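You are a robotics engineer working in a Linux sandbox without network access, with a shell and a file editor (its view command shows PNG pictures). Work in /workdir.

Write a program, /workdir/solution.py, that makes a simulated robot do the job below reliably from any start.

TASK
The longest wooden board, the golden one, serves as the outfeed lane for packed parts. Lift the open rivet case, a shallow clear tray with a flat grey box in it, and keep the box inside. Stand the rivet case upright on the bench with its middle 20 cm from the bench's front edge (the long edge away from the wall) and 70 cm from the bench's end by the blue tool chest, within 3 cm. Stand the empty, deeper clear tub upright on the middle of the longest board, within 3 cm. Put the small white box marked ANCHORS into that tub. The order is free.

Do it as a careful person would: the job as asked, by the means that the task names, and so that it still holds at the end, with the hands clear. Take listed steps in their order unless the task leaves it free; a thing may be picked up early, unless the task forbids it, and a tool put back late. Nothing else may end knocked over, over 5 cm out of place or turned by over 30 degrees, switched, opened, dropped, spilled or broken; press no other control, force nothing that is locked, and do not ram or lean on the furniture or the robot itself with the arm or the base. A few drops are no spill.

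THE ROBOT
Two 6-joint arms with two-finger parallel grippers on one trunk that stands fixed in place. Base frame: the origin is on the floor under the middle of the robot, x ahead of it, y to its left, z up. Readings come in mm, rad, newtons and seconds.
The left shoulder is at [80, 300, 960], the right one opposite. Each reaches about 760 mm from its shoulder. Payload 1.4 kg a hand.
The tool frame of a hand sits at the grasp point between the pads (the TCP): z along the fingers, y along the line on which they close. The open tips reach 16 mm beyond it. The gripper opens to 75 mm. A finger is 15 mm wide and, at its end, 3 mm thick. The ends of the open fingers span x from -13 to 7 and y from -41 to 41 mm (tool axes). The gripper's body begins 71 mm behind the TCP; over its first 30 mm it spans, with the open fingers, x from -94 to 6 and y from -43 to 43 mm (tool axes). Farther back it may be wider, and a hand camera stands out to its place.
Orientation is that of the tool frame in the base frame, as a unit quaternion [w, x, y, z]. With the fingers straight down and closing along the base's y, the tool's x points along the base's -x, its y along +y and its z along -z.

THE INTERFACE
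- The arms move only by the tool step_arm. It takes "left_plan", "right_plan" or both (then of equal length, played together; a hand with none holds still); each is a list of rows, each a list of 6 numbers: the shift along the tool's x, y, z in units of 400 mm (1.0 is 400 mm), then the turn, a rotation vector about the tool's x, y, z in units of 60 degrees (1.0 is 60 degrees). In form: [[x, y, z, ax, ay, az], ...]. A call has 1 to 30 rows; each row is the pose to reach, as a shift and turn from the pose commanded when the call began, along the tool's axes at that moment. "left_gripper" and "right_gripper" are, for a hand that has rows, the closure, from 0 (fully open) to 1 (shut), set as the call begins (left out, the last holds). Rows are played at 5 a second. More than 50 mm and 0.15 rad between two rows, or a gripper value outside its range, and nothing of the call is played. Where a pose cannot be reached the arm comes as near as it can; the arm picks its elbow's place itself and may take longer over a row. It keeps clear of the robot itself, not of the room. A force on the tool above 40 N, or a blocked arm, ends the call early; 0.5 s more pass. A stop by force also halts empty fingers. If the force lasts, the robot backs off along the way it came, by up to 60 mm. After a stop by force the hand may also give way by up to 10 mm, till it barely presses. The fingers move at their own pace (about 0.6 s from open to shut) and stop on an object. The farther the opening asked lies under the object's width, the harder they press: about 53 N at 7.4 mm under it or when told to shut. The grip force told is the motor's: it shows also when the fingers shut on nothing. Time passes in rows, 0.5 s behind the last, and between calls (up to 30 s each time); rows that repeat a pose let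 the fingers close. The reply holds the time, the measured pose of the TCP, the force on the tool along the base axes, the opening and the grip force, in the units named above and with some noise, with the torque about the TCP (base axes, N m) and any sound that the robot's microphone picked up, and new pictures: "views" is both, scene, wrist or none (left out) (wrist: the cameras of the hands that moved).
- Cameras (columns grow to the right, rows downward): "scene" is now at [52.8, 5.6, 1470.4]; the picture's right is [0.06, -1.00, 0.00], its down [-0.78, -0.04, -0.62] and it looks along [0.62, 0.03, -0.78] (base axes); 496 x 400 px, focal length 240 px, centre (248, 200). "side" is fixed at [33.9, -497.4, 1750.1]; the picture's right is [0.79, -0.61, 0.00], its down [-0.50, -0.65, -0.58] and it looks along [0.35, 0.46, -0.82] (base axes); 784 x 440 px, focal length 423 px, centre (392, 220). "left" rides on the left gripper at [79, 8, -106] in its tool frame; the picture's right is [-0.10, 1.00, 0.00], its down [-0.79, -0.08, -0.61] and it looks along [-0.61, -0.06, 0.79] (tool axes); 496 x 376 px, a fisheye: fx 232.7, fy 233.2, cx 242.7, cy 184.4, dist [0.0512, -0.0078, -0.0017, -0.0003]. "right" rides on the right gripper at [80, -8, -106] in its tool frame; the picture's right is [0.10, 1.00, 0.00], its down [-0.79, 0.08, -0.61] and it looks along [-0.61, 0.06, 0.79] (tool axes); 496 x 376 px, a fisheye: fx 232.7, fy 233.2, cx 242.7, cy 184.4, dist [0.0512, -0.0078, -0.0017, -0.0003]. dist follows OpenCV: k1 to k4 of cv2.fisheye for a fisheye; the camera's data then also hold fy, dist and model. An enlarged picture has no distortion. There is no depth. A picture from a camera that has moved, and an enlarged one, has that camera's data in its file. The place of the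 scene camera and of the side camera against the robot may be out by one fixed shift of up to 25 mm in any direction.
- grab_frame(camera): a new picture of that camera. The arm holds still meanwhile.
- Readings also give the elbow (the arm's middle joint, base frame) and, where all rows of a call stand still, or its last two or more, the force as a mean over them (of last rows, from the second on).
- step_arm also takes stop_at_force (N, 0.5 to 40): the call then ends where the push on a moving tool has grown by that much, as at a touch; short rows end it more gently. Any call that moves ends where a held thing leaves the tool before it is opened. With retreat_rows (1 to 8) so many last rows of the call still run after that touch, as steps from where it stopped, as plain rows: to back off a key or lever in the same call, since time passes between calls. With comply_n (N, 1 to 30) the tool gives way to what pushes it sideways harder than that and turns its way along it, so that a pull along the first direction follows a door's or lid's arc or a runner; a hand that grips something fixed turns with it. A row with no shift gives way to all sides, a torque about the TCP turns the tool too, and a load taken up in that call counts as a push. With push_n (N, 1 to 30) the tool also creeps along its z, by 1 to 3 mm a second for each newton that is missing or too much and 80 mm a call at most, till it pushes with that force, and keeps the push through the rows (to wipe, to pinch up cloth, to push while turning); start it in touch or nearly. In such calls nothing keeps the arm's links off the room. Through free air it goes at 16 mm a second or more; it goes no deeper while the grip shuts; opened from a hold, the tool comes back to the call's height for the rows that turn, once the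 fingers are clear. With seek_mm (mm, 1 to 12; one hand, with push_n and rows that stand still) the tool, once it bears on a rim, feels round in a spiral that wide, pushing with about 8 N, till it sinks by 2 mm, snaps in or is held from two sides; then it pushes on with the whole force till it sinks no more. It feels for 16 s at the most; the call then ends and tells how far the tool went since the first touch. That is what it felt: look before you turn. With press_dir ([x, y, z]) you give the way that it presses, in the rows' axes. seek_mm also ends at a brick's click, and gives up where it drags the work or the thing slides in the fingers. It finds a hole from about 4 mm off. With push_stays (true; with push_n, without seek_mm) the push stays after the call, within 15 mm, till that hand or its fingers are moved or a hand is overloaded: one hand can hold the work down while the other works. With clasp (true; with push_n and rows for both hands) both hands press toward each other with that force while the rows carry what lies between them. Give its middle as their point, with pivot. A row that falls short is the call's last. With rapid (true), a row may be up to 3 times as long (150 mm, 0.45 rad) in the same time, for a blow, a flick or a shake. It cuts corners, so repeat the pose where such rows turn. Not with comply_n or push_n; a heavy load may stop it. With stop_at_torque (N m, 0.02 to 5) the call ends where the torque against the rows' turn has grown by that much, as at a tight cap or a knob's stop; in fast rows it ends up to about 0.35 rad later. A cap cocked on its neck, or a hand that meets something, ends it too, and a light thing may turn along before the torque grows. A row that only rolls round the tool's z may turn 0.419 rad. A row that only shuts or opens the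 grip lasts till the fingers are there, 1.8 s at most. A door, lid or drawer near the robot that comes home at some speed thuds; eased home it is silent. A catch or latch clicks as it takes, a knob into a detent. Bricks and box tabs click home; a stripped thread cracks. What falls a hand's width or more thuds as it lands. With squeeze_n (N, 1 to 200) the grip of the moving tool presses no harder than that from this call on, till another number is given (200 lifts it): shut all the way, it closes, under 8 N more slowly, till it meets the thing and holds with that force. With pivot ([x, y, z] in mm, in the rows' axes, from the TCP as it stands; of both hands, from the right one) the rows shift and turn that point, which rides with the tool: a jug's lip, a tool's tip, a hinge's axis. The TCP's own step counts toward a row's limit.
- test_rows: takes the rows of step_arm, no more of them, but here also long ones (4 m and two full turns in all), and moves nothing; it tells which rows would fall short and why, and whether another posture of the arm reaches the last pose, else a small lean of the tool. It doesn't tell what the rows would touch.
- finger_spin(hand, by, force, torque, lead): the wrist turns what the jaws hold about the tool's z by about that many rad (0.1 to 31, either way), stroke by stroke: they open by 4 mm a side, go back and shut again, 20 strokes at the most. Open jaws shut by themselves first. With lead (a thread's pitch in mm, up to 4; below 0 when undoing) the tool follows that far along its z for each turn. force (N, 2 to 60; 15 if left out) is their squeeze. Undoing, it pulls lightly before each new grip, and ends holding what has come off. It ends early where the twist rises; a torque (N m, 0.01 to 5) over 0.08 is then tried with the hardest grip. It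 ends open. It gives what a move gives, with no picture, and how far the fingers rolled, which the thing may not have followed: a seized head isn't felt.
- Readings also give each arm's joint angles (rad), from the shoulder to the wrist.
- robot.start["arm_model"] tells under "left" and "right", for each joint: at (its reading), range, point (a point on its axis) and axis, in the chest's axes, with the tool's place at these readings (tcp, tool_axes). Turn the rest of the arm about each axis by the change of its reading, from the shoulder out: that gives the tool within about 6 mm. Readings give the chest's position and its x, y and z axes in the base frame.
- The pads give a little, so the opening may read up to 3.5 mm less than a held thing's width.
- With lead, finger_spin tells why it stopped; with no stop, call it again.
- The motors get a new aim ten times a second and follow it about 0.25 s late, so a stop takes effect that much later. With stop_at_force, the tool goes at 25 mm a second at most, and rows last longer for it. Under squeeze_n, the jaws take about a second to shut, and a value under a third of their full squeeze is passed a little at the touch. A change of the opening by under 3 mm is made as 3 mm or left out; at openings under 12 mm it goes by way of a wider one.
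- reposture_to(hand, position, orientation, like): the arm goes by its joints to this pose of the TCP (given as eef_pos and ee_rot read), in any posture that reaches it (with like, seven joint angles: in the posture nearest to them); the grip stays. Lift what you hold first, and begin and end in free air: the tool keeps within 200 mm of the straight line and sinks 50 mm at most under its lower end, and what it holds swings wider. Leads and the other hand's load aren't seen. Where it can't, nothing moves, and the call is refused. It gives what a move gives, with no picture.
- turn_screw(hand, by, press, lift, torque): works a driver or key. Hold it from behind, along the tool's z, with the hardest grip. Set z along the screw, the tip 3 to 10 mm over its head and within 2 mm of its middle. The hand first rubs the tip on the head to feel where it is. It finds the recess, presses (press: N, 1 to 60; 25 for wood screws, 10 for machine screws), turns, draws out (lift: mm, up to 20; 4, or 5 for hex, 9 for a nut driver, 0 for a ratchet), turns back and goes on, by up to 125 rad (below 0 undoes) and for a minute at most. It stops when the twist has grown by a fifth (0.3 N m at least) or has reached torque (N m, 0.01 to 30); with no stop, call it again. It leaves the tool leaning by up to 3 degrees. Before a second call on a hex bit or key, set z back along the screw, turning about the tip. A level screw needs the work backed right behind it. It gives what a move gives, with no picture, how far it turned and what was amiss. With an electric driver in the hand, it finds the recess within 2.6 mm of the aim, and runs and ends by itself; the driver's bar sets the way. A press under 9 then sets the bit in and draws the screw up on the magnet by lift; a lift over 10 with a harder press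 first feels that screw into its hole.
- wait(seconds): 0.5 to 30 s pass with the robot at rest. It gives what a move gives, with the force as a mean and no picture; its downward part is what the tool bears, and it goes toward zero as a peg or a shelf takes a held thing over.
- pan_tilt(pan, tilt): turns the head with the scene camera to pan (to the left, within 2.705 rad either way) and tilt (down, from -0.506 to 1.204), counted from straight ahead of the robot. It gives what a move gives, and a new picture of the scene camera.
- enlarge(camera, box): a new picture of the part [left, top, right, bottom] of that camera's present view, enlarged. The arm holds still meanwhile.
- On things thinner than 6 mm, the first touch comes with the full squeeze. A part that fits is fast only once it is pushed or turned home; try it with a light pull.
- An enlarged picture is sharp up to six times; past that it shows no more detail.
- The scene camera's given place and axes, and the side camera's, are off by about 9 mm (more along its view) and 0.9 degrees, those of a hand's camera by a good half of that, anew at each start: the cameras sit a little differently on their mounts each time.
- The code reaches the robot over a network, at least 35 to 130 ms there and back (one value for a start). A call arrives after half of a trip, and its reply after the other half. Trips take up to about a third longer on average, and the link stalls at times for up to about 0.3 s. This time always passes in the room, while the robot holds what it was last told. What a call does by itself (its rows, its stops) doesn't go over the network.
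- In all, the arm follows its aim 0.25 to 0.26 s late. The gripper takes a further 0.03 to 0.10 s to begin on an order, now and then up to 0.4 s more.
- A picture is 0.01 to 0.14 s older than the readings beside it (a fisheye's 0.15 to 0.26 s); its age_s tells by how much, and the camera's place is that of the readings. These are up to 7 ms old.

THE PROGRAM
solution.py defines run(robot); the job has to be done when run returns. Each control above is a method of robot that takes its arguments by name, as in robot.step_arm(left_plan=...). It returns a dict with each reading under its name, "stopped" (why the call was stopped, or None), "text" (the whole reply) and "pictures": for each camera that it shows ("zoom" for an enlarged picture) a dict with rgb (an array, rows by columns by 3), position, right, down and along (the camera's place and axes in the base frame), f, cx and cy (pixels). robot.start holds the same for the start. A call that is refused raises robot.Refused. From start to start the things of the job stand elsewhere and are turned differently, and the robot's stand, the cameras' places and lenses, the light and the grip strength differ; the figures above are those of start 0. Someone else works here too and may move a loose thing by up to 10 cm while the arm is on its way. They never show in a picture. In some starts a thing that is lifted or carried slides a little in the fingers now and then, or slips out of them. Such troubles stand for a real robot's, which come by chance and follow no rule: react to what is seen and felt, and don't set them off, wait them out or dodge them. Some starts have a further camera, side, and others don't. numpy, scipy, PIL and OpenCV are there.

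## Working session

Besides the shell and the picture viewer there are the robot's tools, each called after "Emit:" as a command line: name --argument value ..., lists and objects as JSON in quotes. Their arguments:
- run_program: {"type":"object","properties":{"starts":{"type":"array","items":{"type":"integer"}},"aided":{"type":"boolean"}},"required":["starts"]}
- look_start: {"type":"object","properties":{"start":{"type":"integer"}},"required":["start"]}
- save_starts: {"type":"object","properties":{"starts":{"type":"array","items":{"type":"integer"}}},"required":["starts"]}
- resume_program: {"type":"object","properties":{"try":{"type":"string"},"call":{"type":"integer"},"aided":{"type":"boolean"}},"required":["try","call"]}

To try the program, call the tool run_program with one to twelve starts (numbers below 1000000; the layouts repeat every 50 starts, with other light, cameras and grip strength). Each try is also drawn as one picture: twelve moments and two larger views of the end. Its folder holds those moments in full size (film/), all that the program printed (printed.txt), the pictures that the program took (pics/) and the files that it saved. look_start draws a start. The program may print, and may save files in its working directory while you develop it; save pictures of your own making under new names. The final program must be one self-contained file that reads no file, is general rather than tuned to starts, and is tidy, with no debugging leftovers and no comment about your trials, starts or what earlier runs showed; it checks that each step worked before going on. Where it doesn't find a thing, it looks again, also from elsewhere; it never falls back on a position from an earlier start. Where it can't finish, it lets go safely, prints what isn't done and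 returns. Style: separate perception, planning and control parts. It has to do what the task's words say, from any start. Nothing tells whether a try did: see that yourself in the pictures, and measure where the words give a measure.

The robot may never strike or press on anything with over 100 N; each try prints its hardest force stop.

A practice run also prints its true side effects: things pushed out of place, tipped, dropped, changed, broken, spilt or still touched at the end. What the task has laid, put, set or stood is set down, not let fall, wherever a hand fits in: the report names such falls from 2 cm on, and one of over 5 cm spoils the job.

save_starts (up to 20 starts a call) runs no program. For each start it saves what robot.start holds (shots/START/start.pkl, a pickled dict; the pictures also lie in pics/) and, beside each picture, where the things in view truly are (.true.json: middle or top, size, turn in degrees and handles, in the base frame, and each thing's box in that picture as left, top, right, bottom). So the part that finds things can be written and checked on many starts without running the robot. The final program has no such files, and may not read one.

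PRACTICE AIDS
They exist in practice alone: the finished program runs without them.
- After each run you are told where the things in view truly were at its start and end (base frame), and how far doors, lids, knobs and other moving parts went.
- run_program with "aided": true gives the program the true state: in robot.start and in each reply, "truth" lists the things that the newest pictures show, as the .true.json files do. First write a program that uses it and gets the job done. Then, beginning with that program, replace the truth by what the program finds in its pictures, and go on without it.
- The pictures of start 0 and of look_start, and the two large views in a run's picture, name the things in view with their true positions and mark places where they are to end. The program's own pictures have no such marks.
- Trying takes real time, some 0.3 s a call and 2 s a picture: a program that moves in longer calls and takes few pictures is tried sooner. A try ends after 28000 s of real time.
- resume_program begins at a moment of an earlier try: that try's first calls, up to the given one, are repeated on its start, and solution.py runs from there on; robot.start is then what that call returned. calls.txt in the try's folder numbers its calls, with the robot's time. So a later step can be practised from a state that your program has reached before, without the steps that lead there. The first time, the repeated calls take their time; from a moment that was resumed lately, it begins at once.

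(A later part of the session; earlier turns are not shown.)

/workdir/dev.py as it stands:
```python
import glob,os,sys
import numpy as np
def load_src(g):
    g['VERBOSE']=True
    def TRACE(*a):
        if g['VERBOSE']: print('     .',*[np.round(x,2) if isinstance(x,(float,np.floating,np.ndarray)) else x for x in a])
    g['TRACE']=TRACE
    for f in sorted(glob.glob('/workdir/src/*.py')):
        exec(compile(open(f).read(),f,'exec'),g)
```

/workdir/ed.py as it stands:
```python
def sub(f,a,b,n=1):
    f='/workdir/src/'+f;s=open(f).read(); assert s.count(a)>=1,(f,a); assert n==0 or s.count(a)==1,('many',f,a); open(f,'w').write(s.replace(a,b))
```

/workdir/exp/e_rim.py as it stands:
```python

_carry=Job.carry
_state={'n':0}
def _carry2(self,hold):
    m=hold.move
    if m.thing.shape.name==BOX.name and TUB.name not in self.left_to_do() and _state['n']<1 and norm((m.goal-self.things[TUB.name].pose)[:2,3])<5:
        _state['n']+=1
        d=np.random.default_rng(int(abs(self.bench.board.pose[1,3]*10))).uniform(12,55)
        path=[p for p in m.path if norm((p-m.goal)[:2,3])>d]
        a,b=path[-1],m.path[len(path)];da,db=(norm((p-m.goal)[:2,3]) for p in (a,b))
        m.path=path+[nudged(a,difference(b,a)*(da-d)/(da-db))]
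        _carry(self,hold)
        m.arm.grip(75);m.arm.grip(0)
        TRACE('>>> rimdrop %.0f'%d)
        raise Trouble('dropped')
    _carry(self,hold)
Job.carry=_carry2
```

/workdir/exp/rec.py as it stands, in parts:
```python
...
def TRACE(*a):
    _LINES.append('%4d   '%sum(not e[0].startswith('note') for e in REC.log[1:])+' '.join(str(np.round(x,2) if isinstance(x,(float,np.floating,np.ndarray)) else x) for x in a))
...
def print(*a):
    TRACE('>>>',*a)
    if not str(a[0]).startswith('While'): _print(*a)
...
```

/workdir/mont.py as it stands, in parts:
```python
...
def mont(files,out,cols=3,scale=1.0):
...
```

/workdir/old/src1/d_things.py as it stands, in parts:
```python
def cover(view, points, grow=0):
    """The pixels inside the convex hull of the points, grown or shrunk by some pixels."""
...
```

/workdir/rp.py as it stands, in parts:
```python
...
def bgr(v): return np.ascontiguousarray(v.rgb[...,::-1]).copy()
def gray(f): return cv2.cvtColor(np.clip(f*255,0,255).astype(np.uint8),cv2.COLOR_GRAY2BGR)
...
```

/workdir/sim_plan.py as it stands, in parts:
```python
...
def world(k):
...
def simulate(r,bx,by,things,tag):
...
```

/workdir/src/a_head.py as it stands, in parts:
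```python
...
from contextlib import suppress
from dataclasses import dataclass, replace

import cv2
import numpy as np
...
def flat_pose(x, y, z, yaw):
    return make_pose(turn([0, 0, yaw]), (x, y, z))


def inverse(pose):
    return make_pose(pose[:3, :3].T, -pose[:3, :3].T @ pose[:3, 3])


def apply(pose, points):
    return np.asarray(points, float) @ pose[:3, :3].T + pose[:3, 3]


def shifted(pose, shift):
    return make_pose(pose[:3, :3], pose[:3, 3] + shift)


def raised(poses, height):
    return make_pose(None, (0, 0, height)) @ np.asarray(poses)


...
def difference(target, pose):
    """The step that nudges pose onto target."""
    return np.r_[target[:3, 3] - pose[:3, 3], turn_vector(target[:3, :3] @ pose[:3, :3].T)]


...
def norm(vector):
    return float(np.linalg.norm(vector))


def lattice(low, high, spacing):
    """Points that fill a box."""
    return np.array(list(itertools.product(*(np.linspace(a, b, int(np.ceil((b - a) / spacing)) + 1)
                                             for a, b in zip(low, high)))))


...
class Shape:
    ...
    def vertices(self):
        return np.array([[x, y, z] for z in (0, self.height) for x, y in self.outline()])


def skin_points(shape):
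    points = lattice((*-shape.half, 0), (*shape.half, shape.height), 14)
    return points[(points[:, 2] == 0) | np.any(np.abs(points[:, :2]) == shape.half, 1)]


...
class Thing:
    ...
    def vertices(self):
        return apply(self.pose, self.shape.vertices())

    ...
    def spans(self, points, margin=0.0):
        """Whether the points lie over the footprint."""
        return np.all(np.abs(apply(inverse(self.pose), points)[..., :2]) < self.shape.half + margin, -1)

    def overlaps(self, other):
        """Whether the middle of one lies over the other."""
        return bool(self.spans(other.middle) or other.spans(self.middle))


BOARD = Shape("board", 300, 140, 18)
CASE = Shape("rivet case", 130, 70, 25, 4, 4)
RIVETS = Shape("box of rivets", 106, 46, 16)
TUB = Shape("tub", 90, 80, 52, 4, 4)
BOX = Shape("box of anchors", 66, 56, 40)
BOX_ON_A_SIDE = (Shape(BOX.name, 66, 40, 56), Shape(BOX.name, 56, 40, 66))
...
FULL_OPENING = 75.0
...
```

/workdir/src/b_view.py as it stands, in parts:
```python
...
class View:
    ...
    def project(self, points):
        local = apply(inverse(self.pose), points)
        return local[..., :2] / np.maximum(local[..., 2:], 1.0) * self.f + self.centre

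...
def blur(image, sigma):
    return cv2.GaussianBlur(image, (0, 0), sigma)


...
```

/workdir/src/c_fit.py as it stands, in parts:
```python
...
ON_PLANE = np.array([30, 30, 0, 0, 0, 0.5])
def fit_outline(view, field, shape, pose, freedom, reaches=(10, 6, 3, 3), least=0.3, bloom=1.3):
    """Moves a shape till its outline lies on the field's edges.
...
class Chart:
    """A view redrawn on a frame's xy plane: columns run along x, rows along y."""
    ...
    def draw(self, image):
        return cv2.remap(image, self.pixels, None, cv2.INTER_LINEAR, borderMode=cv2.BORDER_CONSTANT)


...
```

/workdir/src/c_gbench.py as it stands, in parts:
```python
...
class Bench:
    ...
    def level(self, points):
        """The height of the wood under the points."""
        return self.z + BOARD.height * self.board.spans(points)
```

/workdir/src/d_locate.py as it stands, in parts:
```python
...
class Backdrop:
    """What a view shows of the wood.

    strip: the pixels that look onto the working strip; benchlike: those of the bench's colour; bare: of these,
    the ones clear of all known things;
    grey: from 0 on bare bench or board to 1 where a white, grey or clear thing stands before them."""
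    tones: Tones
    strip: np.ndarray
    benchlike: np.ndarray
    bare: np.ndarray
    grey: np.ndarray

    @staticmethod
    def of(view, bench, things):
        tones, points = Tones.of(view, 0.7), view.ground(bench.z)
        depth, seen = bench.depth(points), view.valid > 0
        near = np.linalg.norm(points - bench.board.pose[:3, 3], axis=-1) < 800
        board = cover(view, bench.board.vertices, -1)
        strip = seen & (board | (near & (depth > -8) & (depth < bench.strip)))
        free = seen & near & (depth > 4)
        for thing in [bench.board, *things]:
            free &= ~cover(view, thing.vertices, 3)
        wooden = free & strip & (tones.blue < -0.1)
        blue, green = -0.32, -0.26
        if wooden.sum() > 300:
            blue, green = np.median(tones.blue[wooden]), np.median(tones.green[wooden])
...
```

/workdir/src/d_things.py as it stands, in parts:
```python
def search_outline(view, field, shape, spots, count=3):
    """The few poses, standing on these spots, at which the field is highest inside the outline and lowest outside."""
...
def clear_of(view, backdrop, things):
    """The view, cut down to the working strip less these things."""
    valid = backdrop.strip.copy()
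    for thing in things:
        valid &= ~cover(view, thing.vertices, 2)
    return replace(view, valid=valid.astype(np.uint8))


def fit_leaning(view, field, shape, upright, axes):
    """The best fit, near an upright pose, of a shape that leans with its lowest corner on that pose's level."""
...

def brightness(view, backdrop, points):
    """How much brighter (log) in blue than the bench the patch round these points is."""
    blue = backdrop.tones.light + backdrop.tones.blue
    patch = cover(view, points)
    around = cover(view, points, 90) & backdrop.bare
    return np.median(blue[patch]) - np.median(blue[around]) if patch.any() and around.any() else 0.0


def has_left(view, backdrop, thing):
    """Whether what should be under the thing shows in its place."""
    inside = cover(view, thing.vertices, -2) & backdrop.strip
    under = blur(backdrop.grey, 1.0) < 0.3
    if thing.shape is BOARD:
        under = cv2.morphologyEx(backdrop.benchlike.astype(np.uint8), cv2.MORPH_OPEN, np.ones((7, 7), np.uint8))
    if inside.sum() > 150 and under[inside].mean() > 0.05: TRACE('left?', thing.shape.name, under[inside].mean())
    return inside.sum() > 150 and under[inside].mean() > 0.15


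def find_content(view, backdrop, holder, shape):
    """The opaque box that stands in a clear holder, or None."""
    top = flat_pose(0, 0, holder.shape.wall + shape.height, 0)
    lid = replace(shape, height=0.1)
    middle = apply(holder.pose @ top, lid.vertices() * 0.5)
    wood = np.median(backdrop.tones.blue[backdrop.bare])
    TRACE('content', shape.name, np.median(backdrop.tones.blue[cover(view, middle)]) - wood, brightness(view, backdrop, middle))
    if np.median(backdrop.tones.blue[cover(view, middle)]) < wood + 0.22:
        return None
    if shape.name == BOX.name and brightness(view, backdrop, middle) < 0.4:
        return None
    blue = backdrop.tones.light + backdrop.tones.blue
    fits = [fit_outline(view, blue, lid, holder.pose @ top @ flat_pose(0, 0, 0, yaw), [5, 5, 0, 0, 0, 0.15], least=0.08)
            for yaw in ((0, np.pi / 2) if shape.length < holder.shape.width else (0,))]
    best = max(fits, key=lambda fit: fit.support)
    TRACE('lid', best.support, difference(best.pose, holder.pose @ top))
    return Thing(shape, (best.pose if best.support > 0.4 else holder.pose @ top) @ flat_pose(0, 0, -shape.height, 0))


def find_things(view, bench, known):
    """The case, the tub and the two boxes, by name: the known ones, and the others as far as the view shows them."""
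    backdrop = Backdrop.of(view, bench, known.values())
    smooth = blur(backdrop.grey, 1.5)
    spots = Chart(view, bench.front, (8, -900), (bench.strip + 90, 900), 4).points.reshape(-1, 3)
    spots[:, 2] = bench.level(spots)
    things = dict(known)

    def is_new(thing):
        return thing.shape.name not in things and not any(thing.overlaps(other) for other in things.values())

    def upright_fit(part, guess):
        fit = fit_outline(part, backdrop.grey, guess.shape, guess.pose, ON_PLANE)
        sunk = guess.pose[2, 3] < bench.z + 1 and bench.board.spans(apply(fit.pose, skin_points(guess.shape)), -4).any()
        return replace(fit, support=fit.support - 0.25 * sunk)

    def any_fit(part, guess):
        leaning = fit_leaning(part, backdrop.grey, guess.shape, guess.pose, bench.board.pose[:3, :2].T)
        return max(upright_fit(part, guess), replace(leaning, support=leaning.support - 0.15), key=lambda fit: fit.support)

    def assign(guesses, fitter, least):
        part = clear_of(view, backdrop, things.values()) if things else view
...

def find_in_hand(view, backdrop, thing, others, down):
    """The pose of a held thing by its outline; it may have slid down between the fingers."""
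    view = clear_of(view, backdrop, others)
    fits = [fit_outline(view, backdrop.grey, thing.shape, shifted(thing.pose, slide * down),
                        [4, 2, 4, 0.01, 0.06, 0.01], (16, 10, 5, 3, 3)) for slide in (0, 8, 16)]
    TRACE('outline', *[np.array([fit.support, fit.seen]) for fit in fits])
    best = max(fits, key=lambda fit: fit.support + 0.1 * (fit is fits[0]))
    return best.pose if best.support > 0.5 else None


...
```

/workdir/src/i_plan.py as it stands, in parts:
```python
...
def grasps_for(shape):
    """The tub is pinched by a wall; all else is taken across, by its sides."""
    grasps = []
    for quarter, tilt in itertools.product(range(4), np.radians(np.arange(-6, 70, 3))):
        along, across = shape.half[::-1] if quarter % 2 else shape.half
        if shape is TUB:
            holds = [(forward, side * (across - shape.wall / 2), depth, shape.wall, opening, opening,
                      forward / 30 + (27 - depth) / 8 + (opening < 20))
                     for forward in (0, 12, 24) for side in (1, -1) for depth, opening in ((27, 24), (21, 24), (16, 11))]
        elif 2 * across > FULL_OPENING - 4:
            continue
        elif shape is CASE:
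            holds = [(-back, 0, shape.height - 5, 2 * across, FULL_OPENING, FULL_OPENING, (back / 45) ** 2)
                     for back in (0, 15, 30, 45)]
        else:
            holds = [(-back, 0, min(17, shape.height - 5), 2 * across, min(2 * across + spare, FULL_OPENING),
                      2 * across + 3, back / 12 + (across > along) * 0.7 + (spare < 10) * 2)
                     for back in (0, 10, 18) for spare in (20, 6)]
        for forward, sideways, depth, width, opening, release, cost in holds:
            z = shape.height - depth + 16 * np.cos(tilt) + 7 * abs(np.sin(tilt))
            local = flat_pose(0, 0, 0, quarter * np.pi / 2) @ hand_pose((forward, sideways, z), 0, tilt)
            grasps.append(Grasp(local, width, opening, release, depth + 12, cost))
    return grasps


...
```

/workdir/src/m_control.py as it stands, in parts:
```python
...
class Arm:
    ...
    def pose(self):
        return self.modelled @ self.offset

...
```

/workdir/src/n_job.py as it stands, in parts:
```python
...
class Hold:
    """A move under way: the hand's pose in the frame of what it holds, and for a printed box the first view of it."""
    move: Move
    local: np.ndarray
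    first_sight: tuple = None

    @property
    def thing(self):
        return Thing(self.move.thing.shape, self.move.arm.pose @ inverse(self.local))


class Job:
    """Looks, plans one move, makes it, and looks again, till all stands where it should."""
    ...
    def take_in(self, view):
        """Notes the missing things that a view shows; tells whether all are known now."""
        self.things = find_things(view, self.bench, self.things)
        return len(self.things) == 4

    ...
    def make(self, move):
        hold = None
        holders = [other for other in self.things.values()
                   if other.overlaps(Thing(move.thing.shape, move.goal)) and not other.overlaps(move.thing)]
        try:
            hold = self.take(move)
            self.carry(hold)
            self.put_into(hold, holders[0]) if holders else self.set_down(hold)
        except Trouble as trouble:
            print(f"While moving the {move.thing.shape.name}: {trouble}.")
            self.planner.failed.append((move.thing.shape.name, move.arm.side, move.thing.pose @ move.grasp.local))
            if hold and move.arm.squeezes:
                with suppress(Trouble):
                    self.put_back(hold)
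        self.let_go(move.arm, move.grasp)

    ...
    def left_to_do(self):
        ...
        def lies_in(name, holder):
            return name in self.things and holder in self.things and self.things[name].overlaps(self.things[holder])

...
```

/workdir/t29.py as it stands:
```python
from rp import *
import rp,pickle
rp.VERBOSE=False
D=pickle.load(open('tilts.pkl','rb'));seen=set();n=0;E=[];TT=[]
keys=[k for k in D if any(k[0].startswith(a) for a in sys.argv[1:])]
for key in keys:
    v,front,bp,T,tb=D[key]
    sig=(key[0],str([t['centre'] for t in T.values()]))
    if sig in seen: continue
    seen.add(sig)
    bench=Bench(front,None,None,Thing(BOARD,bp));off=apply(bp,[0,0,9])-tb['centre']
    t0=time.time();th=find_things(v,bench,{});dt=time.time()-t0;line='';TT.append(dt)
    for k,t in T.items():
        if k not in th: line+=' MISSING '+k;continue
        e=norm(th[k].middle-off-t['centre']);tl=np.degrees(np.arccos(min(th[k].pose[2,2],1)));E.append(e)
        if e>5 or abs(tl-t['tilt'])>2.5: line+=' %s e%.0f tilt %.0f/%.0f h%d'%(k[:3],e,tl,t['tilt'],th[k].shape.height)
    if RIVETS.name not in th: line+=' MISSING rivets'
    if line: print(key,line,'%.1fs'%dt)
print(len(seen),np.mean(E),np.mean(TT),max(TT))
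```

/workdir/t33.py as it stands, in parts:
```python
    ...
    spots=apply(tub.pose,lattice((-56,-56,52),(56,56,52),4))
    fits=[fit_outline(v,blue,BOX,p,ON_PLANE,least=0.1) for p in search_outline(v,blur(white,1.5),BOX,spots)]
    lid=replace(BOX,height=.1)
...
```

```bash
cd /workdir; export OMP_NUM_THREADS=1; python - <<'E'
s=open('t33.py').read()
a=s.index("    fits=[fit_outline")
s=s[:a]+'''    ps=search_outline(v,blur(white,1.5),BOX,spots)
    out=[]
    for bloom,least in ((0.3,0.1),(0.3,0.2)):
        fits=[fit_outline(v,blue,BOX,p,ON_PLANE,(8,4,2,2),least,bloom) for p in ps]
        f=max(fits,key=lambda f:f.support,default=None)
        if f:
            g=fit_outline(v,blue,BOX,f.pose,[30,30,30,0,0,.5],(8,6,4,2,2),least,bloom)
            eye=v.pose[:3,3];m=Thing(BOX,f.pose).middle;low=shifted(f.pose,(m-eye)*(-48)/(m-eye)[2])
            h=fit_outline(v,blue,BOX,low,ON_PLANE,(8,4,2,2),least,bloom)
            out.append('rim %.2f low %.2f free %.2f dz %.0f'%(f.support,h.support,g.support,g.pose[2,3]-f.pose[2,3]))
    print(k[0],'z%d'%T[BOX.name]['centre'][2],out)
    if k[0] in('010_start10','010_start12','011_start19','011_start16') and k[1]>130:
        c=np.rint(v.project(bp[:3,3]+[0,0,55])).astype(int);im=bgr(v);draw(im,v,Thing(BOX,f.pose));g=gray((blue-w+.3)/1.3)
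        ims+=[i[max(c[1]-100,0):c[1]+100,c[0]-110:c[0]+110] for i in(im,g)]
mont(ims,'view/pm.png',4,1.3)
'''
open('t33.py','w').write(s)
E
python t33.py
```

```text
008_start2 z962 ['rim 0.36 low 0.60 free 0.41 dz -25', 'rim 0.36 low 0.54 free 0.36 dz -0']
008_start3 z962 ['rim 0.36 low 0.66 free 0.52 dz -22', 'rim 0.34 low 0.51 free 0.34 dz -0']
008_start4 z962 ['rim 0.49 low 0.38 free 0.52 dz 3', 'rim 0.36 low 0.45 free 0.36 dz -0']
008_start5 z962 ['rim 0.48 low 0.61 free 0.56 dz -11', 'rim 0.34 low 0.49 free 0.50 dz -53']
008_start6 z962 ['rim 0.57 low 0.51 free 0.55 dz -16', 'rim 0.37 low 0.39 free 0.48 dz 32']
011_start11 z962 ['rim 0.39 low 0.56 free 0.56 dz -47', 'rim 0.35 low 0.46 free 0.45 dz -44']
011_start13 z970 ['rim 0.58 low 0.51 free 0.59 dz 8', 'rim 0.39 low 0.47 free 0.45 dz 7']
011_start16 z1010 ['rim 0.74 low 0.47 free 0.74 dz -8', 'rim 0.71 low 0.39 free 0.71 dz -7']
011_start17 z970 ['rim 0.51 low 0.64 free 0.74 dz -38', 'rim 0.44 low 0.46 free 0.59 dz -33']
011_start18 z970 []
011_start19 z1010 ['rim 0.60 low 0.47 free 0.68 dz -6', 'rim 0.58 low 0.34 free 0.58 dz -4']
011_start8 z1010 ['rim 0.71 low 0.42 free 0.71 dz -6', 'rim 0.71 low 0.42 free 0.71 dz -6']
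011_start9 z1010 ['rim 0.81 low 0.55 free 0.83 dz -7', 'rim 0.78 low 0.55 free 0.78 dz -7']
010_start10 z962 ['rim 0.69 low 0.38 free 0.72 dz 2', 'rim 0.45 low 0.24 free 0.46 dz -6']
010_start12 z962 ['rim 0.61 low 0.60 free 0.73 dz -19', 'rim 0.34 low 0.47 free 0.56 dz -37']
010_start14 z962 ['rim 0.40 low 0.41 free 0.39 dz -15', 'rim 0.36 low 0.41 free 0.44 dz -59']
010_start7 z962 ['rim 0.35 low 0.50 free 0.37 dz 29', 'rim 0.35 low 0.47 free 0.35 dz -0']
011_start8 z940 ['rim 0.29 low 0.28 free 0.47 dz 143', 'rim 0.29 low 0.28 free 0.48 dz 140']
011_start19 z940 ['rim 0.44 low 0.42 free 0.58 dz 141', 'rim 0.39 low 0.37 free 0.55 dz -0']
011_start17 z940 ['rim 0.31 low 0.24 free 0.31 dz -2', 'rim 0.19 low 0.16 free 0.19 dz 0']
```

View /workdir/view/pm.png

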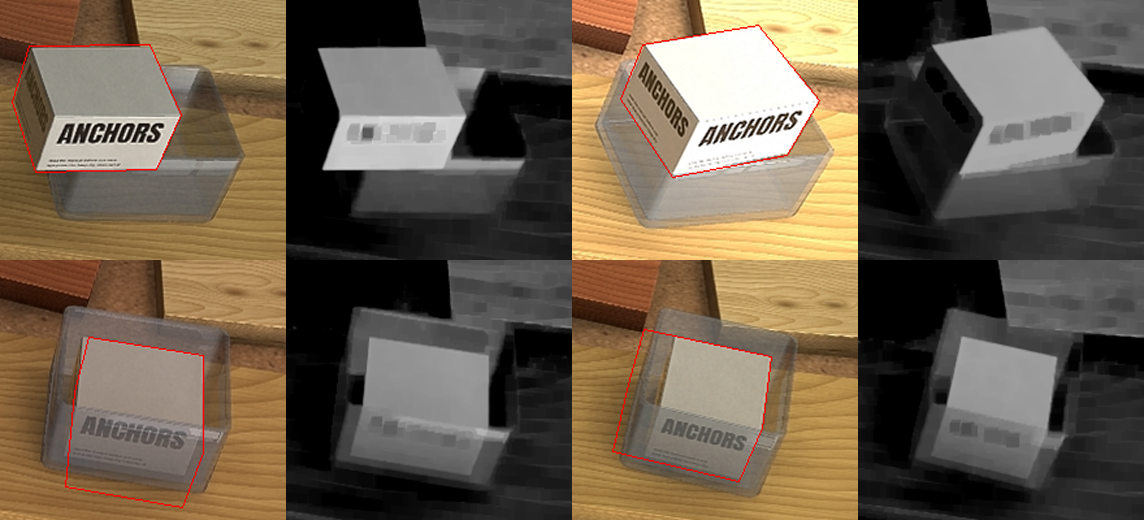

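```bash
cd /workdir; export OMP_NUM_THREADS=1; python - <<'E'
from ed import sub
s=open('src/d_things.py').read()
a=s.index('def brightness');b=s.index('def has_left')
s=s[:a]+'''def glow(view, backdrop, points):
    """How much brighter than the bench the patch round these points is; a white box stands out by 0.4 or more."""
    patch = cover(view, points) & (view.valid > 0)
    around = cover(view, points, 90) & backdrop.bare
    if not (patch.any() and around.any()):
        return 0.0
    return np.percentile(backdrop.whiteness[patch], 65) - np.median(backdrop.whiteness[around])


'''+s[b:]
a=s.index('def find_content');b=s.index('def find_in_hand')
s=s[:a]+'''def find_content(view, backdrop, holder, shape):
    """The opaque box that stands in a clear holder, or None."""
    top = holder.pose @ flat_pose(0, 0, holder.shape.wall + shape.height, 0)
    lid = replace(shape, height=0.1)
    middle = apply(top, lid.vertices() * 0.6)
    patch = cover(view, middle) & backdrop.strip
    if not (patch.any() and backdrop.bare.any()):
        return None
    greyness = np.median(backdrop.tones.blue[patch]) - np.median(backdrop.tones.blue[backdrop.bare])
    TRACE('content', shape.name, greyness, glow(view, backdrop, middle))
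    if greyness < 0.2 or (shape is BOX and glow(view, backdrop, middle) < 0.3):
        return None
    fits = [fit_outline(view, backdrop.whiteness, lid, top @ flat_pose(0, 0, 0, yaw), [5, 5, 0, 0, 0, 0.15], least=0.08)
            for yaw in ((0, np.pi / 2) if shape.length < holder.shape.width else (0,))]
    best = max(fits, key=lambda fit: fit.support)
    TRACE('lid', best.support, difference(best.pose, top))
    return Thing(shape, (best.pose if best.support > 0.4 else top) @ flat_pose(0, 0, -shape.height, 0))


def find_on_rim(view, backdrop, tub):
    """The white box, if it lies on the tub's rim."""
    region = cover(view, tub.vertices) & backdrop.strip
    if not region.any():
        return None
    white = np.clip((backdrop.whiteness - np.percentile(backdrop.whiteness[region], 90) + 0.4) / 0.25, 0, 1)
    spots = apply(tub.pose, lattice((*-TUB.half, TUB.height), (*TUB.half, TUB.height), 4))
    fits = [fit_outline(view, backdrop.whiteness, BOX, pose, ON_PLANE, (8, 4, 2, 2), 0.2, 0.3)
            for pose in search_outline(view, blur(white, 1.5), BOX, spots)]
    for fit in sorted(fits, key=lambda fit: -fit.support):
        box = Thing(BOX, fit.pose)
        TRACE('rim', fit.support, tub.spans(box.middle, 2))
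        if fit.support > 0.52 and fit.seen > 0.8 and tub.spans(box.middle, 2) and glow(view, backdrop, box.top) > 0.35:
            return box
    return None


class Finder:
    """Finds the case, the tub and the two boxes in a view: first those that stand clear, then the rest."""

    def __init__(self, view, bench, known):
        self.view, self.bench, self.things = view, bench, dict(known)
        self.backdrop = Backdrop.of(view, bench, known.values())
        self.spots = Chart(view, bench.front, (8, -900), (bench.strip + 90, 900), 4).points.reshape(-1, 3)
        self.spots[:, 2] = bench.level(self.spots)

    def guess(self, *shapes):
        return [Thing(shape, pose) for shape in shapes if shape.name not in self.things
                for pose in search_outline(self.view, blur(self.backdrop.grey, 1.5), shape, self.spots)]

    def is_new(self, thing):
        return thing.shape.name not in self.things and not any(thing.overlaps(other) for other in self.things.values())

    def upright_fit(self, view, guess):
        fit = fit_outline(view, self.backdrop.grey, guess.shape, guess.pose, ON_PLANE)
        over_board = self.bench.board.spans(apply(fit.pose, skin_points(guess.shape)), -4).any()
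        return replace(fit, support=fit.support - 0.25 * (over_board and guess.pose[2, 3] < self.bench.z + 1))

    def any_fit(self, view, guess):
        leaning = fit_leaning(view, self.backdrop.grey, guess.shape, guess.pose, self.bench.board.pose[:3, :2].T)
        return max(self.upright_fit(view, guess), replace(leaning, support=leaning.support - 0.15),
                   key=lambda fit: fit.support)

    def accept(self, guesses, fitter, least):
        view = clear_of(self.view, self.backdrop, self.things.values()) if self.things else self.view
        fits = [(fitter(view, guess), guess.shape) for guess in guesses if self.is_new(guess)]
        for fit, shape in sorted(fits, key=lambda entry: -entry[0].support):
            thing = Thing(shape, fit.pose)
            if fit.support > least and fit.seen > 0.4 and self.is_new(thing):
                TRACE('thing', shape.name, shape.height, fit.support, glow(self.view, self.backdrop, thing.top), np.degrees(np.arccos(min(fit.pose[2, 2], 1))))
                if glow(self.view, self.backdrop, thing.top) > (0.35 if shape.name == BOX.name else -0.3):
                    self.things[shape.name] = thing

    def look_at(self, holder, shape, find, *details):
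        if holder.name in self.things and shape.name not in self.things:
            thing = find(self.view, self.backdrop, self.things[holder.name], *details)
            self.things.update({shape.name: thing} if thing else {})

    def find_all(self):
        """The things by name: the known ones, and the others as far as the view shows them."""
        holders, boxes = self.guess(CASE, TUB), self.guess(BOX, *BOX_ON_A_SIDE)
        self.accept(holders + boxes, self.upright_fit, 0.8)
        self.accept(holders, self.any_fit, 0.55)
        self.look_at(TUB, BOX, find_on_rim)
        self.accept(boxes, self.any_fit, 0.55)
        self.look_at(TUB, BOX, find_content, BOX)
        self.look_at(CASE, RIVETS, find_content, RIVETS)
        self.accept(self.guess(RIVETS), self.any_fit, 0.55)
        return self.things


'''+s[b:]
open('src/d_things.py','w').write(s)
sub('a_head.py','''    @property
    def middle(self):''','''    @property
    def top(self):
        return np.split(self.vertices, 2)[1]

    @property
    def middle(self):''')
sub('a_head.py','''        return bool(self.spans(other.middle) or other.spans(self.middle))
''','''        return bool(self.spans(other.middle) or other.spans(self.middle))

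    def holds(self, other):
        """Whether the other lies on this one's floor."""
        return bool(self.spans(other.middle) and apply(inverse(self.pose), other.vertices)[:, 2].min() < self.shape.wall + 6)
''')
sub('d_locate.py','''    grey: np.ndarray

''','''    grey: np.ndarray

    @cached_property
    def whiteness(self):
        """The brightness (log) in blue, with print smoothed over."""
        return cv2.morphologyEx(self.tones.light + self.tones.blue, cv2.MORPH_CLOSE, np.ones((7, 7), np.uint8))

''')
sub('a_head.py','from dataclasses import dataclass, replace\n','from dataclasses import dataclass, replace\nfrom functools import cached_property\n')
sub('n_job.py','find_things(view, self.bench, self.things)','Finder(view, self.bench, self.things).find_all()')
sub('n_job.py','self.things[name].overlaps(self.things[holder])','self.things[holder].holds(self.things[name])')
sub('n_job.py','''        holders = [other for other in self.things.values()
                   if other.overlaps(Thing(move.thing.shape, move.goal)) and not other.overlaps(move.thing)]''','''        holders = [other for other in self.things.values()
                   if other is not move.thing and other.shape.wall and other.spans(move.goal[:3, 3])]''')
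E
python - <<'E'
s=open('/workdir/t29.py').read()
s=s.replace("find_things(v,bench,{})","Finder(v,bench,{}).find_all()").replace("abs(tl-t['tilt'])>2.5","abs(tl-(t['tilt']+5)%90+5)>2.5").replace("rp.VERBOSE=False","LOG=[];rp.TRACE=lambda *a:LOG.append(a)")
s+='''
for tag in ('content','thing'):
    for nm in (CASE,TUB,BOX,RIVETS):
        x=np.array([a[-3:-1] if tag=='thing' else a[2:] for a in LOG if a[0]==tag and a[1]==nm.name],float)
        if len(x): print(tag,nm.name,len(x),np.round(np.percentile(x,[0,10,50,100],axis=0).T*100).astype(int).tolist())
print('rim',sorted([round(float(a[1]),2) for a in LOG if a[0]=='rim' and a[2]])[::-1][:12])
'''
open('/workdir/t29.py','w').write(s)
E
python t29.py 008 011 > /tmp/a.txt & python t29.py 009 010; wait; cat /tmp/a.txt
```

```text
('009_start14', 86)  tub e5 tilt 16/11 h52 8.3s
('009_start14', 119)  tub e5 tilt 16/11 h52 9.0s
('009_start7', 17)  box e5 tilt 0/0 h40 5.3s
('010_start10', 166)  riv e5 tilt 0/0 h25 tub e2 tilt 18/14 h52 5.8s
('010_start10', 200)  riv e5 tilt 0/0 h25 4.8s
('010_start10', 231)  riv e5 tilt 0/0 h25 6.5s
('010_start10', 367)  riv e5 tilt 0/0 h25 box e6 tilt 0/0 h40 5.1s
('010_start13', 132)  tub e5 tilt 18/13 h52 7.1s
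('010_start7', 17)  box e5 tilt 0/0 h40 3.8s
('010_start7', 59)  box e5 tilt 0/0 h40 4.1s
('010_start7', 103)  riv e5 tilt 0/0 h25 box e5 tilt 0/0 h40 3.6s
('010_start7', 135)  box e5 tilt 0/0 h40 3.7s
('010_start7', 163)  box e5 tilt 0/0 h40 3.6s
('010_start7', 198)  box e5 tilt 0/0 h40 3.7s
('010_start7', 261)  box e5 tilt 0/0 h40 3.8s
67 2.258104282128303 5.983038823996017 9.481295108795166
content box of anchors 4 [[28, 29, 29, 30], [37, 44, 60, 68]]
content box of rivets 67 [[32, 32, 33, 34], [21, 23, 28, 48]]
thing rivet case 67 [[75, 84, 99, 100], [17, 20, 24, 35]]
thing tub 67 [[76, 81, 95, 100], [-16, -9, 2, 44]]
thing box of anchors 63 [[72, 78, 100, 100], [47, 51, 57, 71]]
rim [0.41, 0.41, 0.35, 0.33, 0.32, 0.31, 0.27, 0.27, 0.23, 0.23, 0.22, 0.22]
('008_start3', 82)  riv e7 tilt 0/0 h25 4.4s
('008_start3', 113)  riv e6 tilt 0/0 h25 4.6s
('008_start3', 148)  riv e6 tilt 0/0 h25 4.4s
('008_start3', 192)  riv e6 tilt 0/0 h25 4.8s
('011_start13', 136)  box e9 tilt 0/90 h40 6.2s
('011_start17', 152)  box e12 tilt 0/90 h40 5.3s
('011_start18', 214)  MISSING box of anchors 5.2s
72 1.7678017071771899 5.317139844099681 7.1105592250823975
content box of anchors 9 [[16, 24, 29, 30], [37, 38, 44, 72]]
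content box of rivets 72 [[31, 32, 33, 34], [19, 24, 28, 47]]
thing rivet case 72 [[93, 95, 100, 100], [18, 20, 25, 33]]
thing tub 72 [[80, 86, 95, 100], [-19, -12, -2, 74]]
thing box of anchors 60 [[59, 87, 99, 100], [-61, 52, 56, 61]]
rim [0.78, 0.71, 0.71, 0.58, 0.37, 0.35, 0.35, 0.31, 0.29, 0.28, 0.27, 0.27]
```

```bash
cd /workdir; export OMP_NUM_THREADS=1; python - <<'E'
from ed import sub
sub('d_things.py','''    if greyness < 0.2 or (shape is BOX and glow(view, backdrop, middle) < 0.3):
''','''    if glow(view, backdrop, middle) < 0.3 if shape is BOX else greyness < 0.22:
''')
E
cat src/*.py exp/e_tilt.py exp/e_rim.py exp/rec.py > solution.py; python -c "import solution"
```

```text
(no output)
```

Emit:
run_program --starts '[8,9,16,19,1,13]' --aided true

```text
start 8: the program ran to its end; ended at 521 s after 303 calls; force stops 0; side effects: none; picture: runs/012_start8/film.png
truly, at the start (base frame, mm): rivet case middle [590.0, -140.0, 950.0], turned -90.0 degrees; bench wing top top [870.0, 130.0, 920.0], turned -90.0 degrees; wall anchor tub middle [429.0, -292.0, 946.0], turned 34.0 degrees; oak sign board middle [590.0, -180.0, 929.0], turned -90.0 degrees; box of anchors middle [450.0, -146.0, 940.0], turned 8.0 degrees; box of rivets middle [590.0, -140.0, 950.0], turned -90.0 degrees; sponge middle [725.0, 365.0, 936.0]; sanding block middle [735.0, 255.0, 935.0], turned -18.0 degrees; rubber stamp middle [700.0, 475.0, 959.0], turned -78.0 degrees
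truly, at the end (base frame, mm): rivet case middle [592.0, 67.0, 932.0], turned -103.0 degrees; bench wing top top [870.0, 130.0, 920.0], turned -90.0 degrees; wall anchor tub middle [590.0, -178.0, 964.0], turned 25.0 degrees; oak sign board middle [590.0, -180.0, 929.0], turned -90.0 degrees; box of anchors middle [587.0, -179.0, 962.0], turned -155.0 degrees
All is in place.

start 9: the program ran to its end; ended at 589 s after 341 calls; force stops 0; side effects: none; picture: runs/012_start9/film.png
truly, at the start (base frame, mm): rivet case middle [590.0, -90.0, 950.0], turned -90.0 degrees; bench wing top top [870.0, 180.0, 920.0], turned -90.0 degrees; wall anchor tub middle [429.0, -54.0, 946.0], turned 167.0 degrees; oak sign board middle [590.0, -130.0, 929.0], turned -90.0 degrees; box of anchors middle [463.0, 98.0, 940.0], turned -134.0 degrees; box of rivets middle [590.0, -90.0, 950.0], turned -90.0 degrees; sanding block middle [735.0, 305.0, 935.0], turned -18.0 degrees; sponge middle [725.0, 415.0, 936.0]
truly, at the end (base frame, mm): rivet case middle [577.0, 111.0, 932.0], turned -69.0 degrees; bench wing top top [870.0, 180.0, 920.0], turned -90.0 degrees; wall anchor tub middle [591.0, -126.0, 964.0], turned 160.0 degrees; oak sign board middle [590.0, -130.0, 929.0], turned -90.0 degrees; box of anchors middle [590.0, -127.0, 962.0], turned -22.0 degrees
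All is in place.

start 16: the program ran to its end; ended at 454 s after 289 calls; force stops 0; side effects: none; picture: runs/012_start16/film.png
truly, at the start (base frame, mm): rivet case middle [640.0, -140.0, 950.0], turned -90.0 degrees; bench wing top top [920.0, 130.0, 920.0], turned -90.0 degrees; wall anchor tub middle [484.0, -152.0, 946.0], turned 110.0 degrees; oak sign board middle [640.0, -180.0, 929.0], turned -90.0 degrees; box of anchors middle [467.0, 41.0, 940.0], turned -73.0 degrees; box of rivets middle [640.0, -140.0, 950.0], turned -90.0 degrees
truly, at the end (base frame, mm): rivet case middle [623.0, 59.0, 932.0], turned -60.0 degrees; bench wing top top [920.0, 130.0, 920.0], turned -90.0 degrees; wall anchor tub middle [641.0, -177.0, 964.0], turned 110.0 degrees; oak sign board middle [640.0, -180.0, 929.0], turned -90.0 degrees; box of anchors middle [638.0, -178.0, 962.0], turned -70.0 degrees
All is in place.

start 19: the program ran to its end; ended at 451 s after 271 calls; force stops 0; side effects: none; picture: runs/012_start19/film.png
truly, at the start (base frame, mm): rivet case middle [590.0, -140.0, 950.0], turned -90.0 degrees; bench wing top top [870.0, 130.0, 920.0], turned -90.0 degrees; wall anchor tub middle [450.0, -252.0, 946.0], turned 118.0 degrees; oak sign board middle [590.0, -180.0, 929.0], turned -90.0 degrees; box of anchors middle [435.0, -49.0, 940.0], turned -174.0 degrees; box of rivets middle [590.0, -140.0, 950.0], turned -90.0 degrees; sponge middle [725.0, 365.0, 936.0]; sanding block middle [735.0, 255.0, 935.0], turned -18.0 degrees; rubber stamp middle [700.0, 475.0, 959.0], turned -78.0 degrees
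truly, at the end (base frame, mm): rivet case middle [578.0, 61.0, 932.0], turned -82.0 degrees; bench wing top top [870.0, 130.0, 920.0], turned -90.0 degrees; wall anchor tub middle [591.0, -178.0, 964.0], turned 92.0 degrees; oak sign board middle [590.0, -180.0, 929.0], turned -90.0 degrees; box of anchors middle [602.0, -180.0, 970.0], turned 95.0 degrees
All is in place.

start 1: the program ran to its end; ended at 474 s after 278 calls; force stops 0; side effects: none; picture: runs/012_start1/film.png
truly, at the start (base frame, mm): rivet case middle [590.0, -90.0, 950.0], turned -90.0 degrees; bench wing top top [870.0, 180.0, 920.0], turned -90.0 degrees; wall anchor tub middle [429.0, -174.0, 946.0], turned -80.0 degrees; oak sign board middle [590.0, -130.0, 929.0], turned -90.0 degrees; box of anchors middle [422.0, 39.0, 940.0], turned 68.0 degrees; box of rivets middle [590.0, -90.0, 950.0], turned -90.0 degrees; sanding block middle [735.0, 305.0, 935.0], turned -18.0 degrees; sponge middle [725.0, 415.0, 936.0]
truly, at the end (base frame, mm): rivet case middle [579.0, 115.0, 932.0], turned -40.0 degrees; bench wing top top [870.0, 180.0, 920.0], turned -90.0 degrees; wall anchor tub middle [592.0, -127.0, 964.0], turned -1.0 degrees; oak sign board middle [590.0, -130.0, 929.0], turned -90.0 degrees; box of anchors middle [590.0, -127.0, 962.0], turned 0.0 degrees
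All is in place.

start 13: the program ran to its end; ended at 393 s after 235 calls; force stops 0; side effects: none; picture: runs/012_start13/film.png
truly, at the start (base frame, mm): rivet case middle [590.0, -90.0, 950.0], turned -90.0 degrees; bench wing top top [870.0, 180.0, 920.0], turned -90.0 degrees; wall anchor tub middle [422.0, -256.0, 946.0], turned 85.0 degrees; oak sign board middle [590.0, -130.0, 929.0], turned -90.0 degrees; box of anchors middle [421.0, 82.0, 940.0], turned -134.0 degrees; box of rivets middle [590.0, -90.0, 950.0], turned -90.0 degrees; sanding block middle [735.0, 305.0, 935.0], turned -18.0 degrees; sponge middle [725.0, 415.0, 936.0]
truly, at the end (base frame, mm): rivet case middle [583.0, 112.0, 932.0], turned -107.0 degrees; bench wing top top [870.0, 180.0, 920.0], turned -90.0 degrees; wall anchor tub middle [592.0, -133.0, 964.0], turned 151.0 degrees; oak sign board middle [590.0, -130.0, 929.0], turned -90.0 degrees; box of anchors middle [597.0, -134.0, 970.0], turned 151.0 degrees
All is in place.
```

```bash
cd /workdir; export OMP_NUM_THREADS=1; python rep.py 012
```

```text
012_start1 case 8 tub 4 box 2/-2 | | riv r t36 w70 c1.9 [63]TILT riv 16 | riv r t55 w70 c8.3 | tub r t27 w4 c1.0 [141]TILT tub 11 | tub r t45 w4 c2.3 [154]slid3/6° | box r t30 w56 c2.2 [210]TILT box 15 | box r t57 w56 c2.8 | rimdrop 44 | !box: dropped. | box r t48 w56 c1.4 [248]sight0.38 [251]sight0.37 [255]unseen [265]drop8.05 | All is in place.
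012_start8 case 10 tub 2 box 3/-2 | | riv r t33 w70 c3.1 [64]TILT riv 15 | riv r t30 w70 c6.0 [93]slid6/5° | riv l t42 w70 c1.2 | tub r t27 w4 c1.1 [154]slid5/4° [168]TILT tub 13 | tub r t47 w4 c2.0 | box r t24 w56 c0.6 [233]TILT box 20 | box r t62 w56 c5.7 | rimdrop 51 | !box: dropped. [265]TILT box 180 | box r t45 w56 c1.4 [283]slid4/6° [290]drop9.14 [303]TILT box 180 | All is in place.
012_start9 case 8 tub 4 box 1/-2 | | riv r t33 w70 c2.7 [62]TILT riv 16 | box l t24 w66 c12.5 [78]slid15/0° [94]TILT riv 16 | riv r t52 w70 c9.4 | !case: stopped in row 11 (right hand): the held thing left the tool. | riv r t48 w70 c7.5 [142]unseen [145]unseen [148]unseen | tub r t24 w4 c0.8 [192]TILT tub 11 | tub r t44 w4 c2.4 | box r t51 w56 c1.5 [273]TILT box 16 | box r t49 w66 c4.9 | rimdrop 37 | !box: dropped. | box r t66 w56 c4.7 [311]sight0.0 [314]sight0.0 [317]unseen [328]drop17.28 | All is in place.
012_start13 case 3 tub 4 box 5/6 | | riv r t51 w70 c1.8 [63]TILT riv 17 | riv l t37 w70 c2.3 [71]MOVED riv 6 | tub r t36 w4 c2.0 [129]TILT tub 11 | tub r t54 w4 c3.3 | box r t33 w56 c1.3 [203]TILT box 21 | box r t60 w56 c8.2 | rimdrop 19 | !box: dropped. [235]TILT box 90 | All is in place.
012_start16 case 12 tub 3 box 3/-2 | | riv r t45 w70 c4.4 [38]unseen [76]TILT riv 19 | riv r t51 w70 c11.8 [98]unseen [104]unseen | tub r t33 w4 c0.9 [154]TILT tub 18 | tub r t69 w4 c3.9 | box r t36 w66 c1.5 [229]TILT box 16 | box r t63 w66 c4.4 | !box: stopped in row 12 (right hand): the held thing left the tool. | box r t54 w66 c2.9 [276]drop7.21 | All is in place.
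012_start19 case 7 tub 2 box 11/6 | | riv r t33 w70 c1.8 [47]unseen [62]TILT riv 17 | riv r t49 w70 c6.5 [81]unseen | tub r t27 w4 c1.2 [133]TILT tub 19 | tub r t60 w4 c3.0 | box r t45 w56 c1.4 [203]TILT box 18 | box r t39 w56 c6.6 | box r t48 w66 c2.6 | rimdrop 19 | !box: dropped. [271]TILT box 90 | All is in place.
```

```bash
cd /workdir; export OMP_NUM_THREADS=1; cat > grid.py <<'E'
from sim_plan import *
r=world(0)[0]
def layout(bx,by,seed):
    rng=np.random.default_rng(seed)
    while True:
        t=Thing(TUB,flat_pose(bx+rng.uniform(-168,-128),by+rng.uniform(-180,80),920,rng.uniform(0,6.28)))
        b=Thing(BOX,flat_pose(bx+rng.uniform(-173,-125),by+rng.uniform(30,240),920,rng.uniform(0,6.28)))
        if norm((t.pose-b.pose)[:2,3])>140 and b.pose[1,3]>t.pose[1,3]: break
    c=Thing(CASE,flat_pose(bx,by+40,938,0))
    return {TUB.name:t,BOX.name:b,CASE.name:c,RIVETS.name:Thing(RIVETS,raised(c.pose,4))}
if __name__=='__main__':
  for a in sys.argv[2:]:
    bx,by=map(int,a.split(','))
    for seed in range(int(sys.argv[1])): simulate(r,bx,by,layout(bx,by,seed+bx-by),seed)
E
(python grid.py 3 690,-30 690,-130 640,-30 540,-80 540,-180 > /tmp/a.txt 2>&1 & python grid.py 3 690,-80 690,-180 640,-80 590,-30 540,-130 > /tmp/b.txt 2>&1; wait); cat /tmp/a.txt /tmp/b.txt | sed 's/\[[^]]*\]//g' | cut -c1-200
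```

```text
0 (690, -30) STUCK rivet case 2s
1 (690, -30) STUCK rivet case 2s
2 (690, -30) STUCK rivet case 2s
0 (690, -130) tub r t39 w4 c25.0  | box r t39 w56 c15.4  | riv r t54 w70 c11.6  | riv l t45 w70 c4.5  | tub r t66 w4 c9.9  | box r t63 w56 c3.8  12s
1 (690, -130) box r t48 w56 c16.7  | riv r t54 w70 c11.6  | riv l t45 w70 c4.5  | tub r t60 w4 c7.8  | box r t63 w66 c5.4  6s
2 (690, -130) riv r t57 w70 c14.5  | riv l t45 w70 c4.5  | tub r t60 w4 c5.4  | box r t66 w56 c3.5  6s
0 (640, -30) riv l t54 w70 c8.6  | riv l t39 w70 c1.9  | tub r t60 w4 c5.8  | box l t66 w56 c4.7  5s
1 (640, -30) tub r t39 w4 c13.7  | riv l t54 w70 c8.0  | riv l t45 w70 c1.3  | tub r t60 w4 c5.6  | box l t66 w56 c4.8  9s
2 (640, -30) riv l t54 w70 c9.2  | riv l t42 w70 c1.0  | tub r t60 w4 c3.8  | box r t63 w56 c2.8  4s
0 (540, -80) riv l t45 w70 c2.2  | tub r t39 w4 c1.7  | box r t45 w56 c1.9  5s
1 (540, -80) riv l t42 w70 c12.0  | tub r t39 w4 c1.6  | box r t42 w56 c1.3  6s
2 (540, -80) riv l t45 w70 c2.0  | tub r t42 w4 c2.3  | box r t54 w56 c2.2  5s
0 (540, -180) riv r t45 w70 c2.3  | tub r t33 w4 c1.4  | box r t39 w56 c1.4  5s
1 (540, -180) riv r t45 w70 c2.0  | tub r t33 w4 c1.2  | box r t39 w56 c1.5  5s
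2 (540, -180) riv r t45 w70 c1.7  | tub r t39 w4 c1.8  | box r t42 w56 c1.0  5s
0 (690, -80) box r t51 w66 c21.6  | riv r t57 w70 c15.5  | riv l t45 w70 c2.9  | tub r t66 w4 c13.0  | box r t66 w66 c5.1  11s
1 (690, -80) box r t69 w66 c22.9  | riv r t57 w70 c15.5  | riv l t45 w70 c2.9  | tub r t63 w4 c8.3  | box r t66 w66 c4.9  7s
2 (690, -80) tub r t33 w4 c27.2  | box r t57 w66 c22.7  | riv r t57 w70 c15.5  | riv l t45 w70 c2.9  | tub r t63 w4 c8.2  | box r t66 w66 c4.7  14s
0 (690, -180) riv r t51 w70 c15.5  | riv l t48 w70 c7.1  | tub r t60 w4 c5.3  | box r t63 w66 c3.9  6s
1 (690, -180) riv r t57 w70 c16.2  | riv l t48 w70 c7.1  | tub r t60 w4 c6.3  | box r t57 w56 c8.5  6s
2 (690, -180) box r t33 w66 c16.9  | riv r t51 w70 c12.6  | riv l t48 w70 c7.1  | tub r t60 w4 c5.4  | box r t63 w66 c3.4  6s
0 (640, -80) riv r t51 w70 c12.4  | riv l t45 w70 c1.4  | tub r t57 w4 c5.1  | box r t54 w56 c4.9  5s
1 (640, -80) box l t30 w66 c13.2  | riv r t51 w70 c7.5  | riv l t45 w70 c1.9  | tub r t54 w4 c6.8  | box l t69 w56 c8.2  9s
2 (640, -80) box r t45 w56 c11.9  | riv r t51 w70 c7.5  | riv l t45 w70 c1.9  | tub r t63 w4 c9.7  | box r t63 w56 c8.9  9s
0 (590, -30) riv l t45 w70 c2.3  | tub r t51 w4 c3.9  | box r t57 w66 c2.9  4s
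1 (590, -30) riv l t42 w70 c12.1  | tub r t51 w4 c3.5  | box r t51 w56 c3.2  5s
2 (590, -30) riv l t45 w70 c2.1  | tub r t51 w4 c3.5  | box l t63 w56 c2.8  4s
0 (540, -130) riv r t45 w70 c5.6  | tub r t33 w4 c2.1  | box r t42 w66 c2.1  6s
1 (540, -130) riv r t33 w70 c9.9  | riv r t48 w70 c5.9  | tub r t33 w4 c2.3  | box r t42 w66 c1.9  7s
2 (540, -130) riv r t45 w70 c5.7  | tub r t36 w4 c1.4  | box r t39 w56 c0.8  5s
```

```bash
cd /workdir; export OMP_NUM_THREADS=1; python - <<'E'
from ed import sub
sub('i_plan.py','''            holds = [(-back, 0, shape.height - 5, 2 * across, FULL_OPENING, FULL_OPENING, (back / 45) ** 2)
                     for back in (0, 15, 30, 45)]''','''            holds = [(-back, 0, depth, 2 * across, FULL_OPENING, FULL_OPENING, (back / 45) ** 2 + risk)
                     for back, depth, risk in ((0, 20, 0), (15, 20, 0), (30, 20, 0), (45, 20, 0), (55, 20, 5), (55, 15, 11))]''')
E
(python grid.py 3 690,-30  > /tmp/a.txt 2>&1 & python grid.py 2 690,-80 740,-180 > /tmp/b.txt 2>&1; wait); cat /tmp/a.txt /tmp/b.txt | cut -c1-280
```

```text
0 (690, -30) riv l t57 w70 c26.8 [-101.  260.] | riv l t45 w70 c2.0 [ -5. 240.] | tub r t66 w4 c14.7 [-7.  0.] | box l t39 w66 c11.5 [-135.  180.] | box r t66 w56 c6.9 [-7.  0.] 15s
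1 (690, -30) riv l t57 w70 c27.5 [-101.  420.] | riv l t45 w70 c2.8 [ -5. 240.] | tub r t66 w4 c19.9 [-7.  0.] | box l t39 w66 c10.5 [-135.  180.] | box r t66 w56 c5.8 [-7.  0.] 15s
2 (690, -30) riv l t57 w70 c26.7 [-101.  380.] | riv l t45 w70 c2.0 [ -5. 240.] | tub r t63 w4 c20.4 [-14.   0.] | box l t39 w66 c11.4 [-135.  100.] | box r t66 w66 c6.7 [-14.  -0.] 13s
0 (690, -80) box r t51 w66 c21.6 [-135.  -60.] | riv r t57 w70 c15.5 [-101.  220.] | riv l t45 w70 c2.9 [ -5. 240.] | tub r t66 w4 c13.0 [-7.  0.] | box r t66 w66 c5.1 [-7.  0.] 13s
1 (690, -80) riv r t57 w70 c22.3 [-101.  260.] | riv l t45 w70 c4.3 [ -5. 240.] | tub r t63 w4 c8.4 [-7.  0.] | box r t66 w66 c5.9 [-7.  0.] 10s
0 (740, -180) box l t54 w56 c53.9 [-135.  340.] | riv r t57 w70 c48.4 [-101.  220.] | riv l t57 w70 c36.4 [-19. 240.] | tub r t66 w4 c20.9 [-7.  0.] | box l t60 w56 c12.4 [-135.  140.] | box r t69 w56 c7.5 [-7.  0.] 14s
1 (740, -180) box l t51 w56 c53.7 [-135.  340.] | riv r t57 w70 c48.4 [-101.  220.] | riv l t57 w70 c36.4 [-19. 240.] | tub r t66 w4 c17.2 [-7.  0.] | box r t66 w66 c15.9 [-7.  0.] 14s
```

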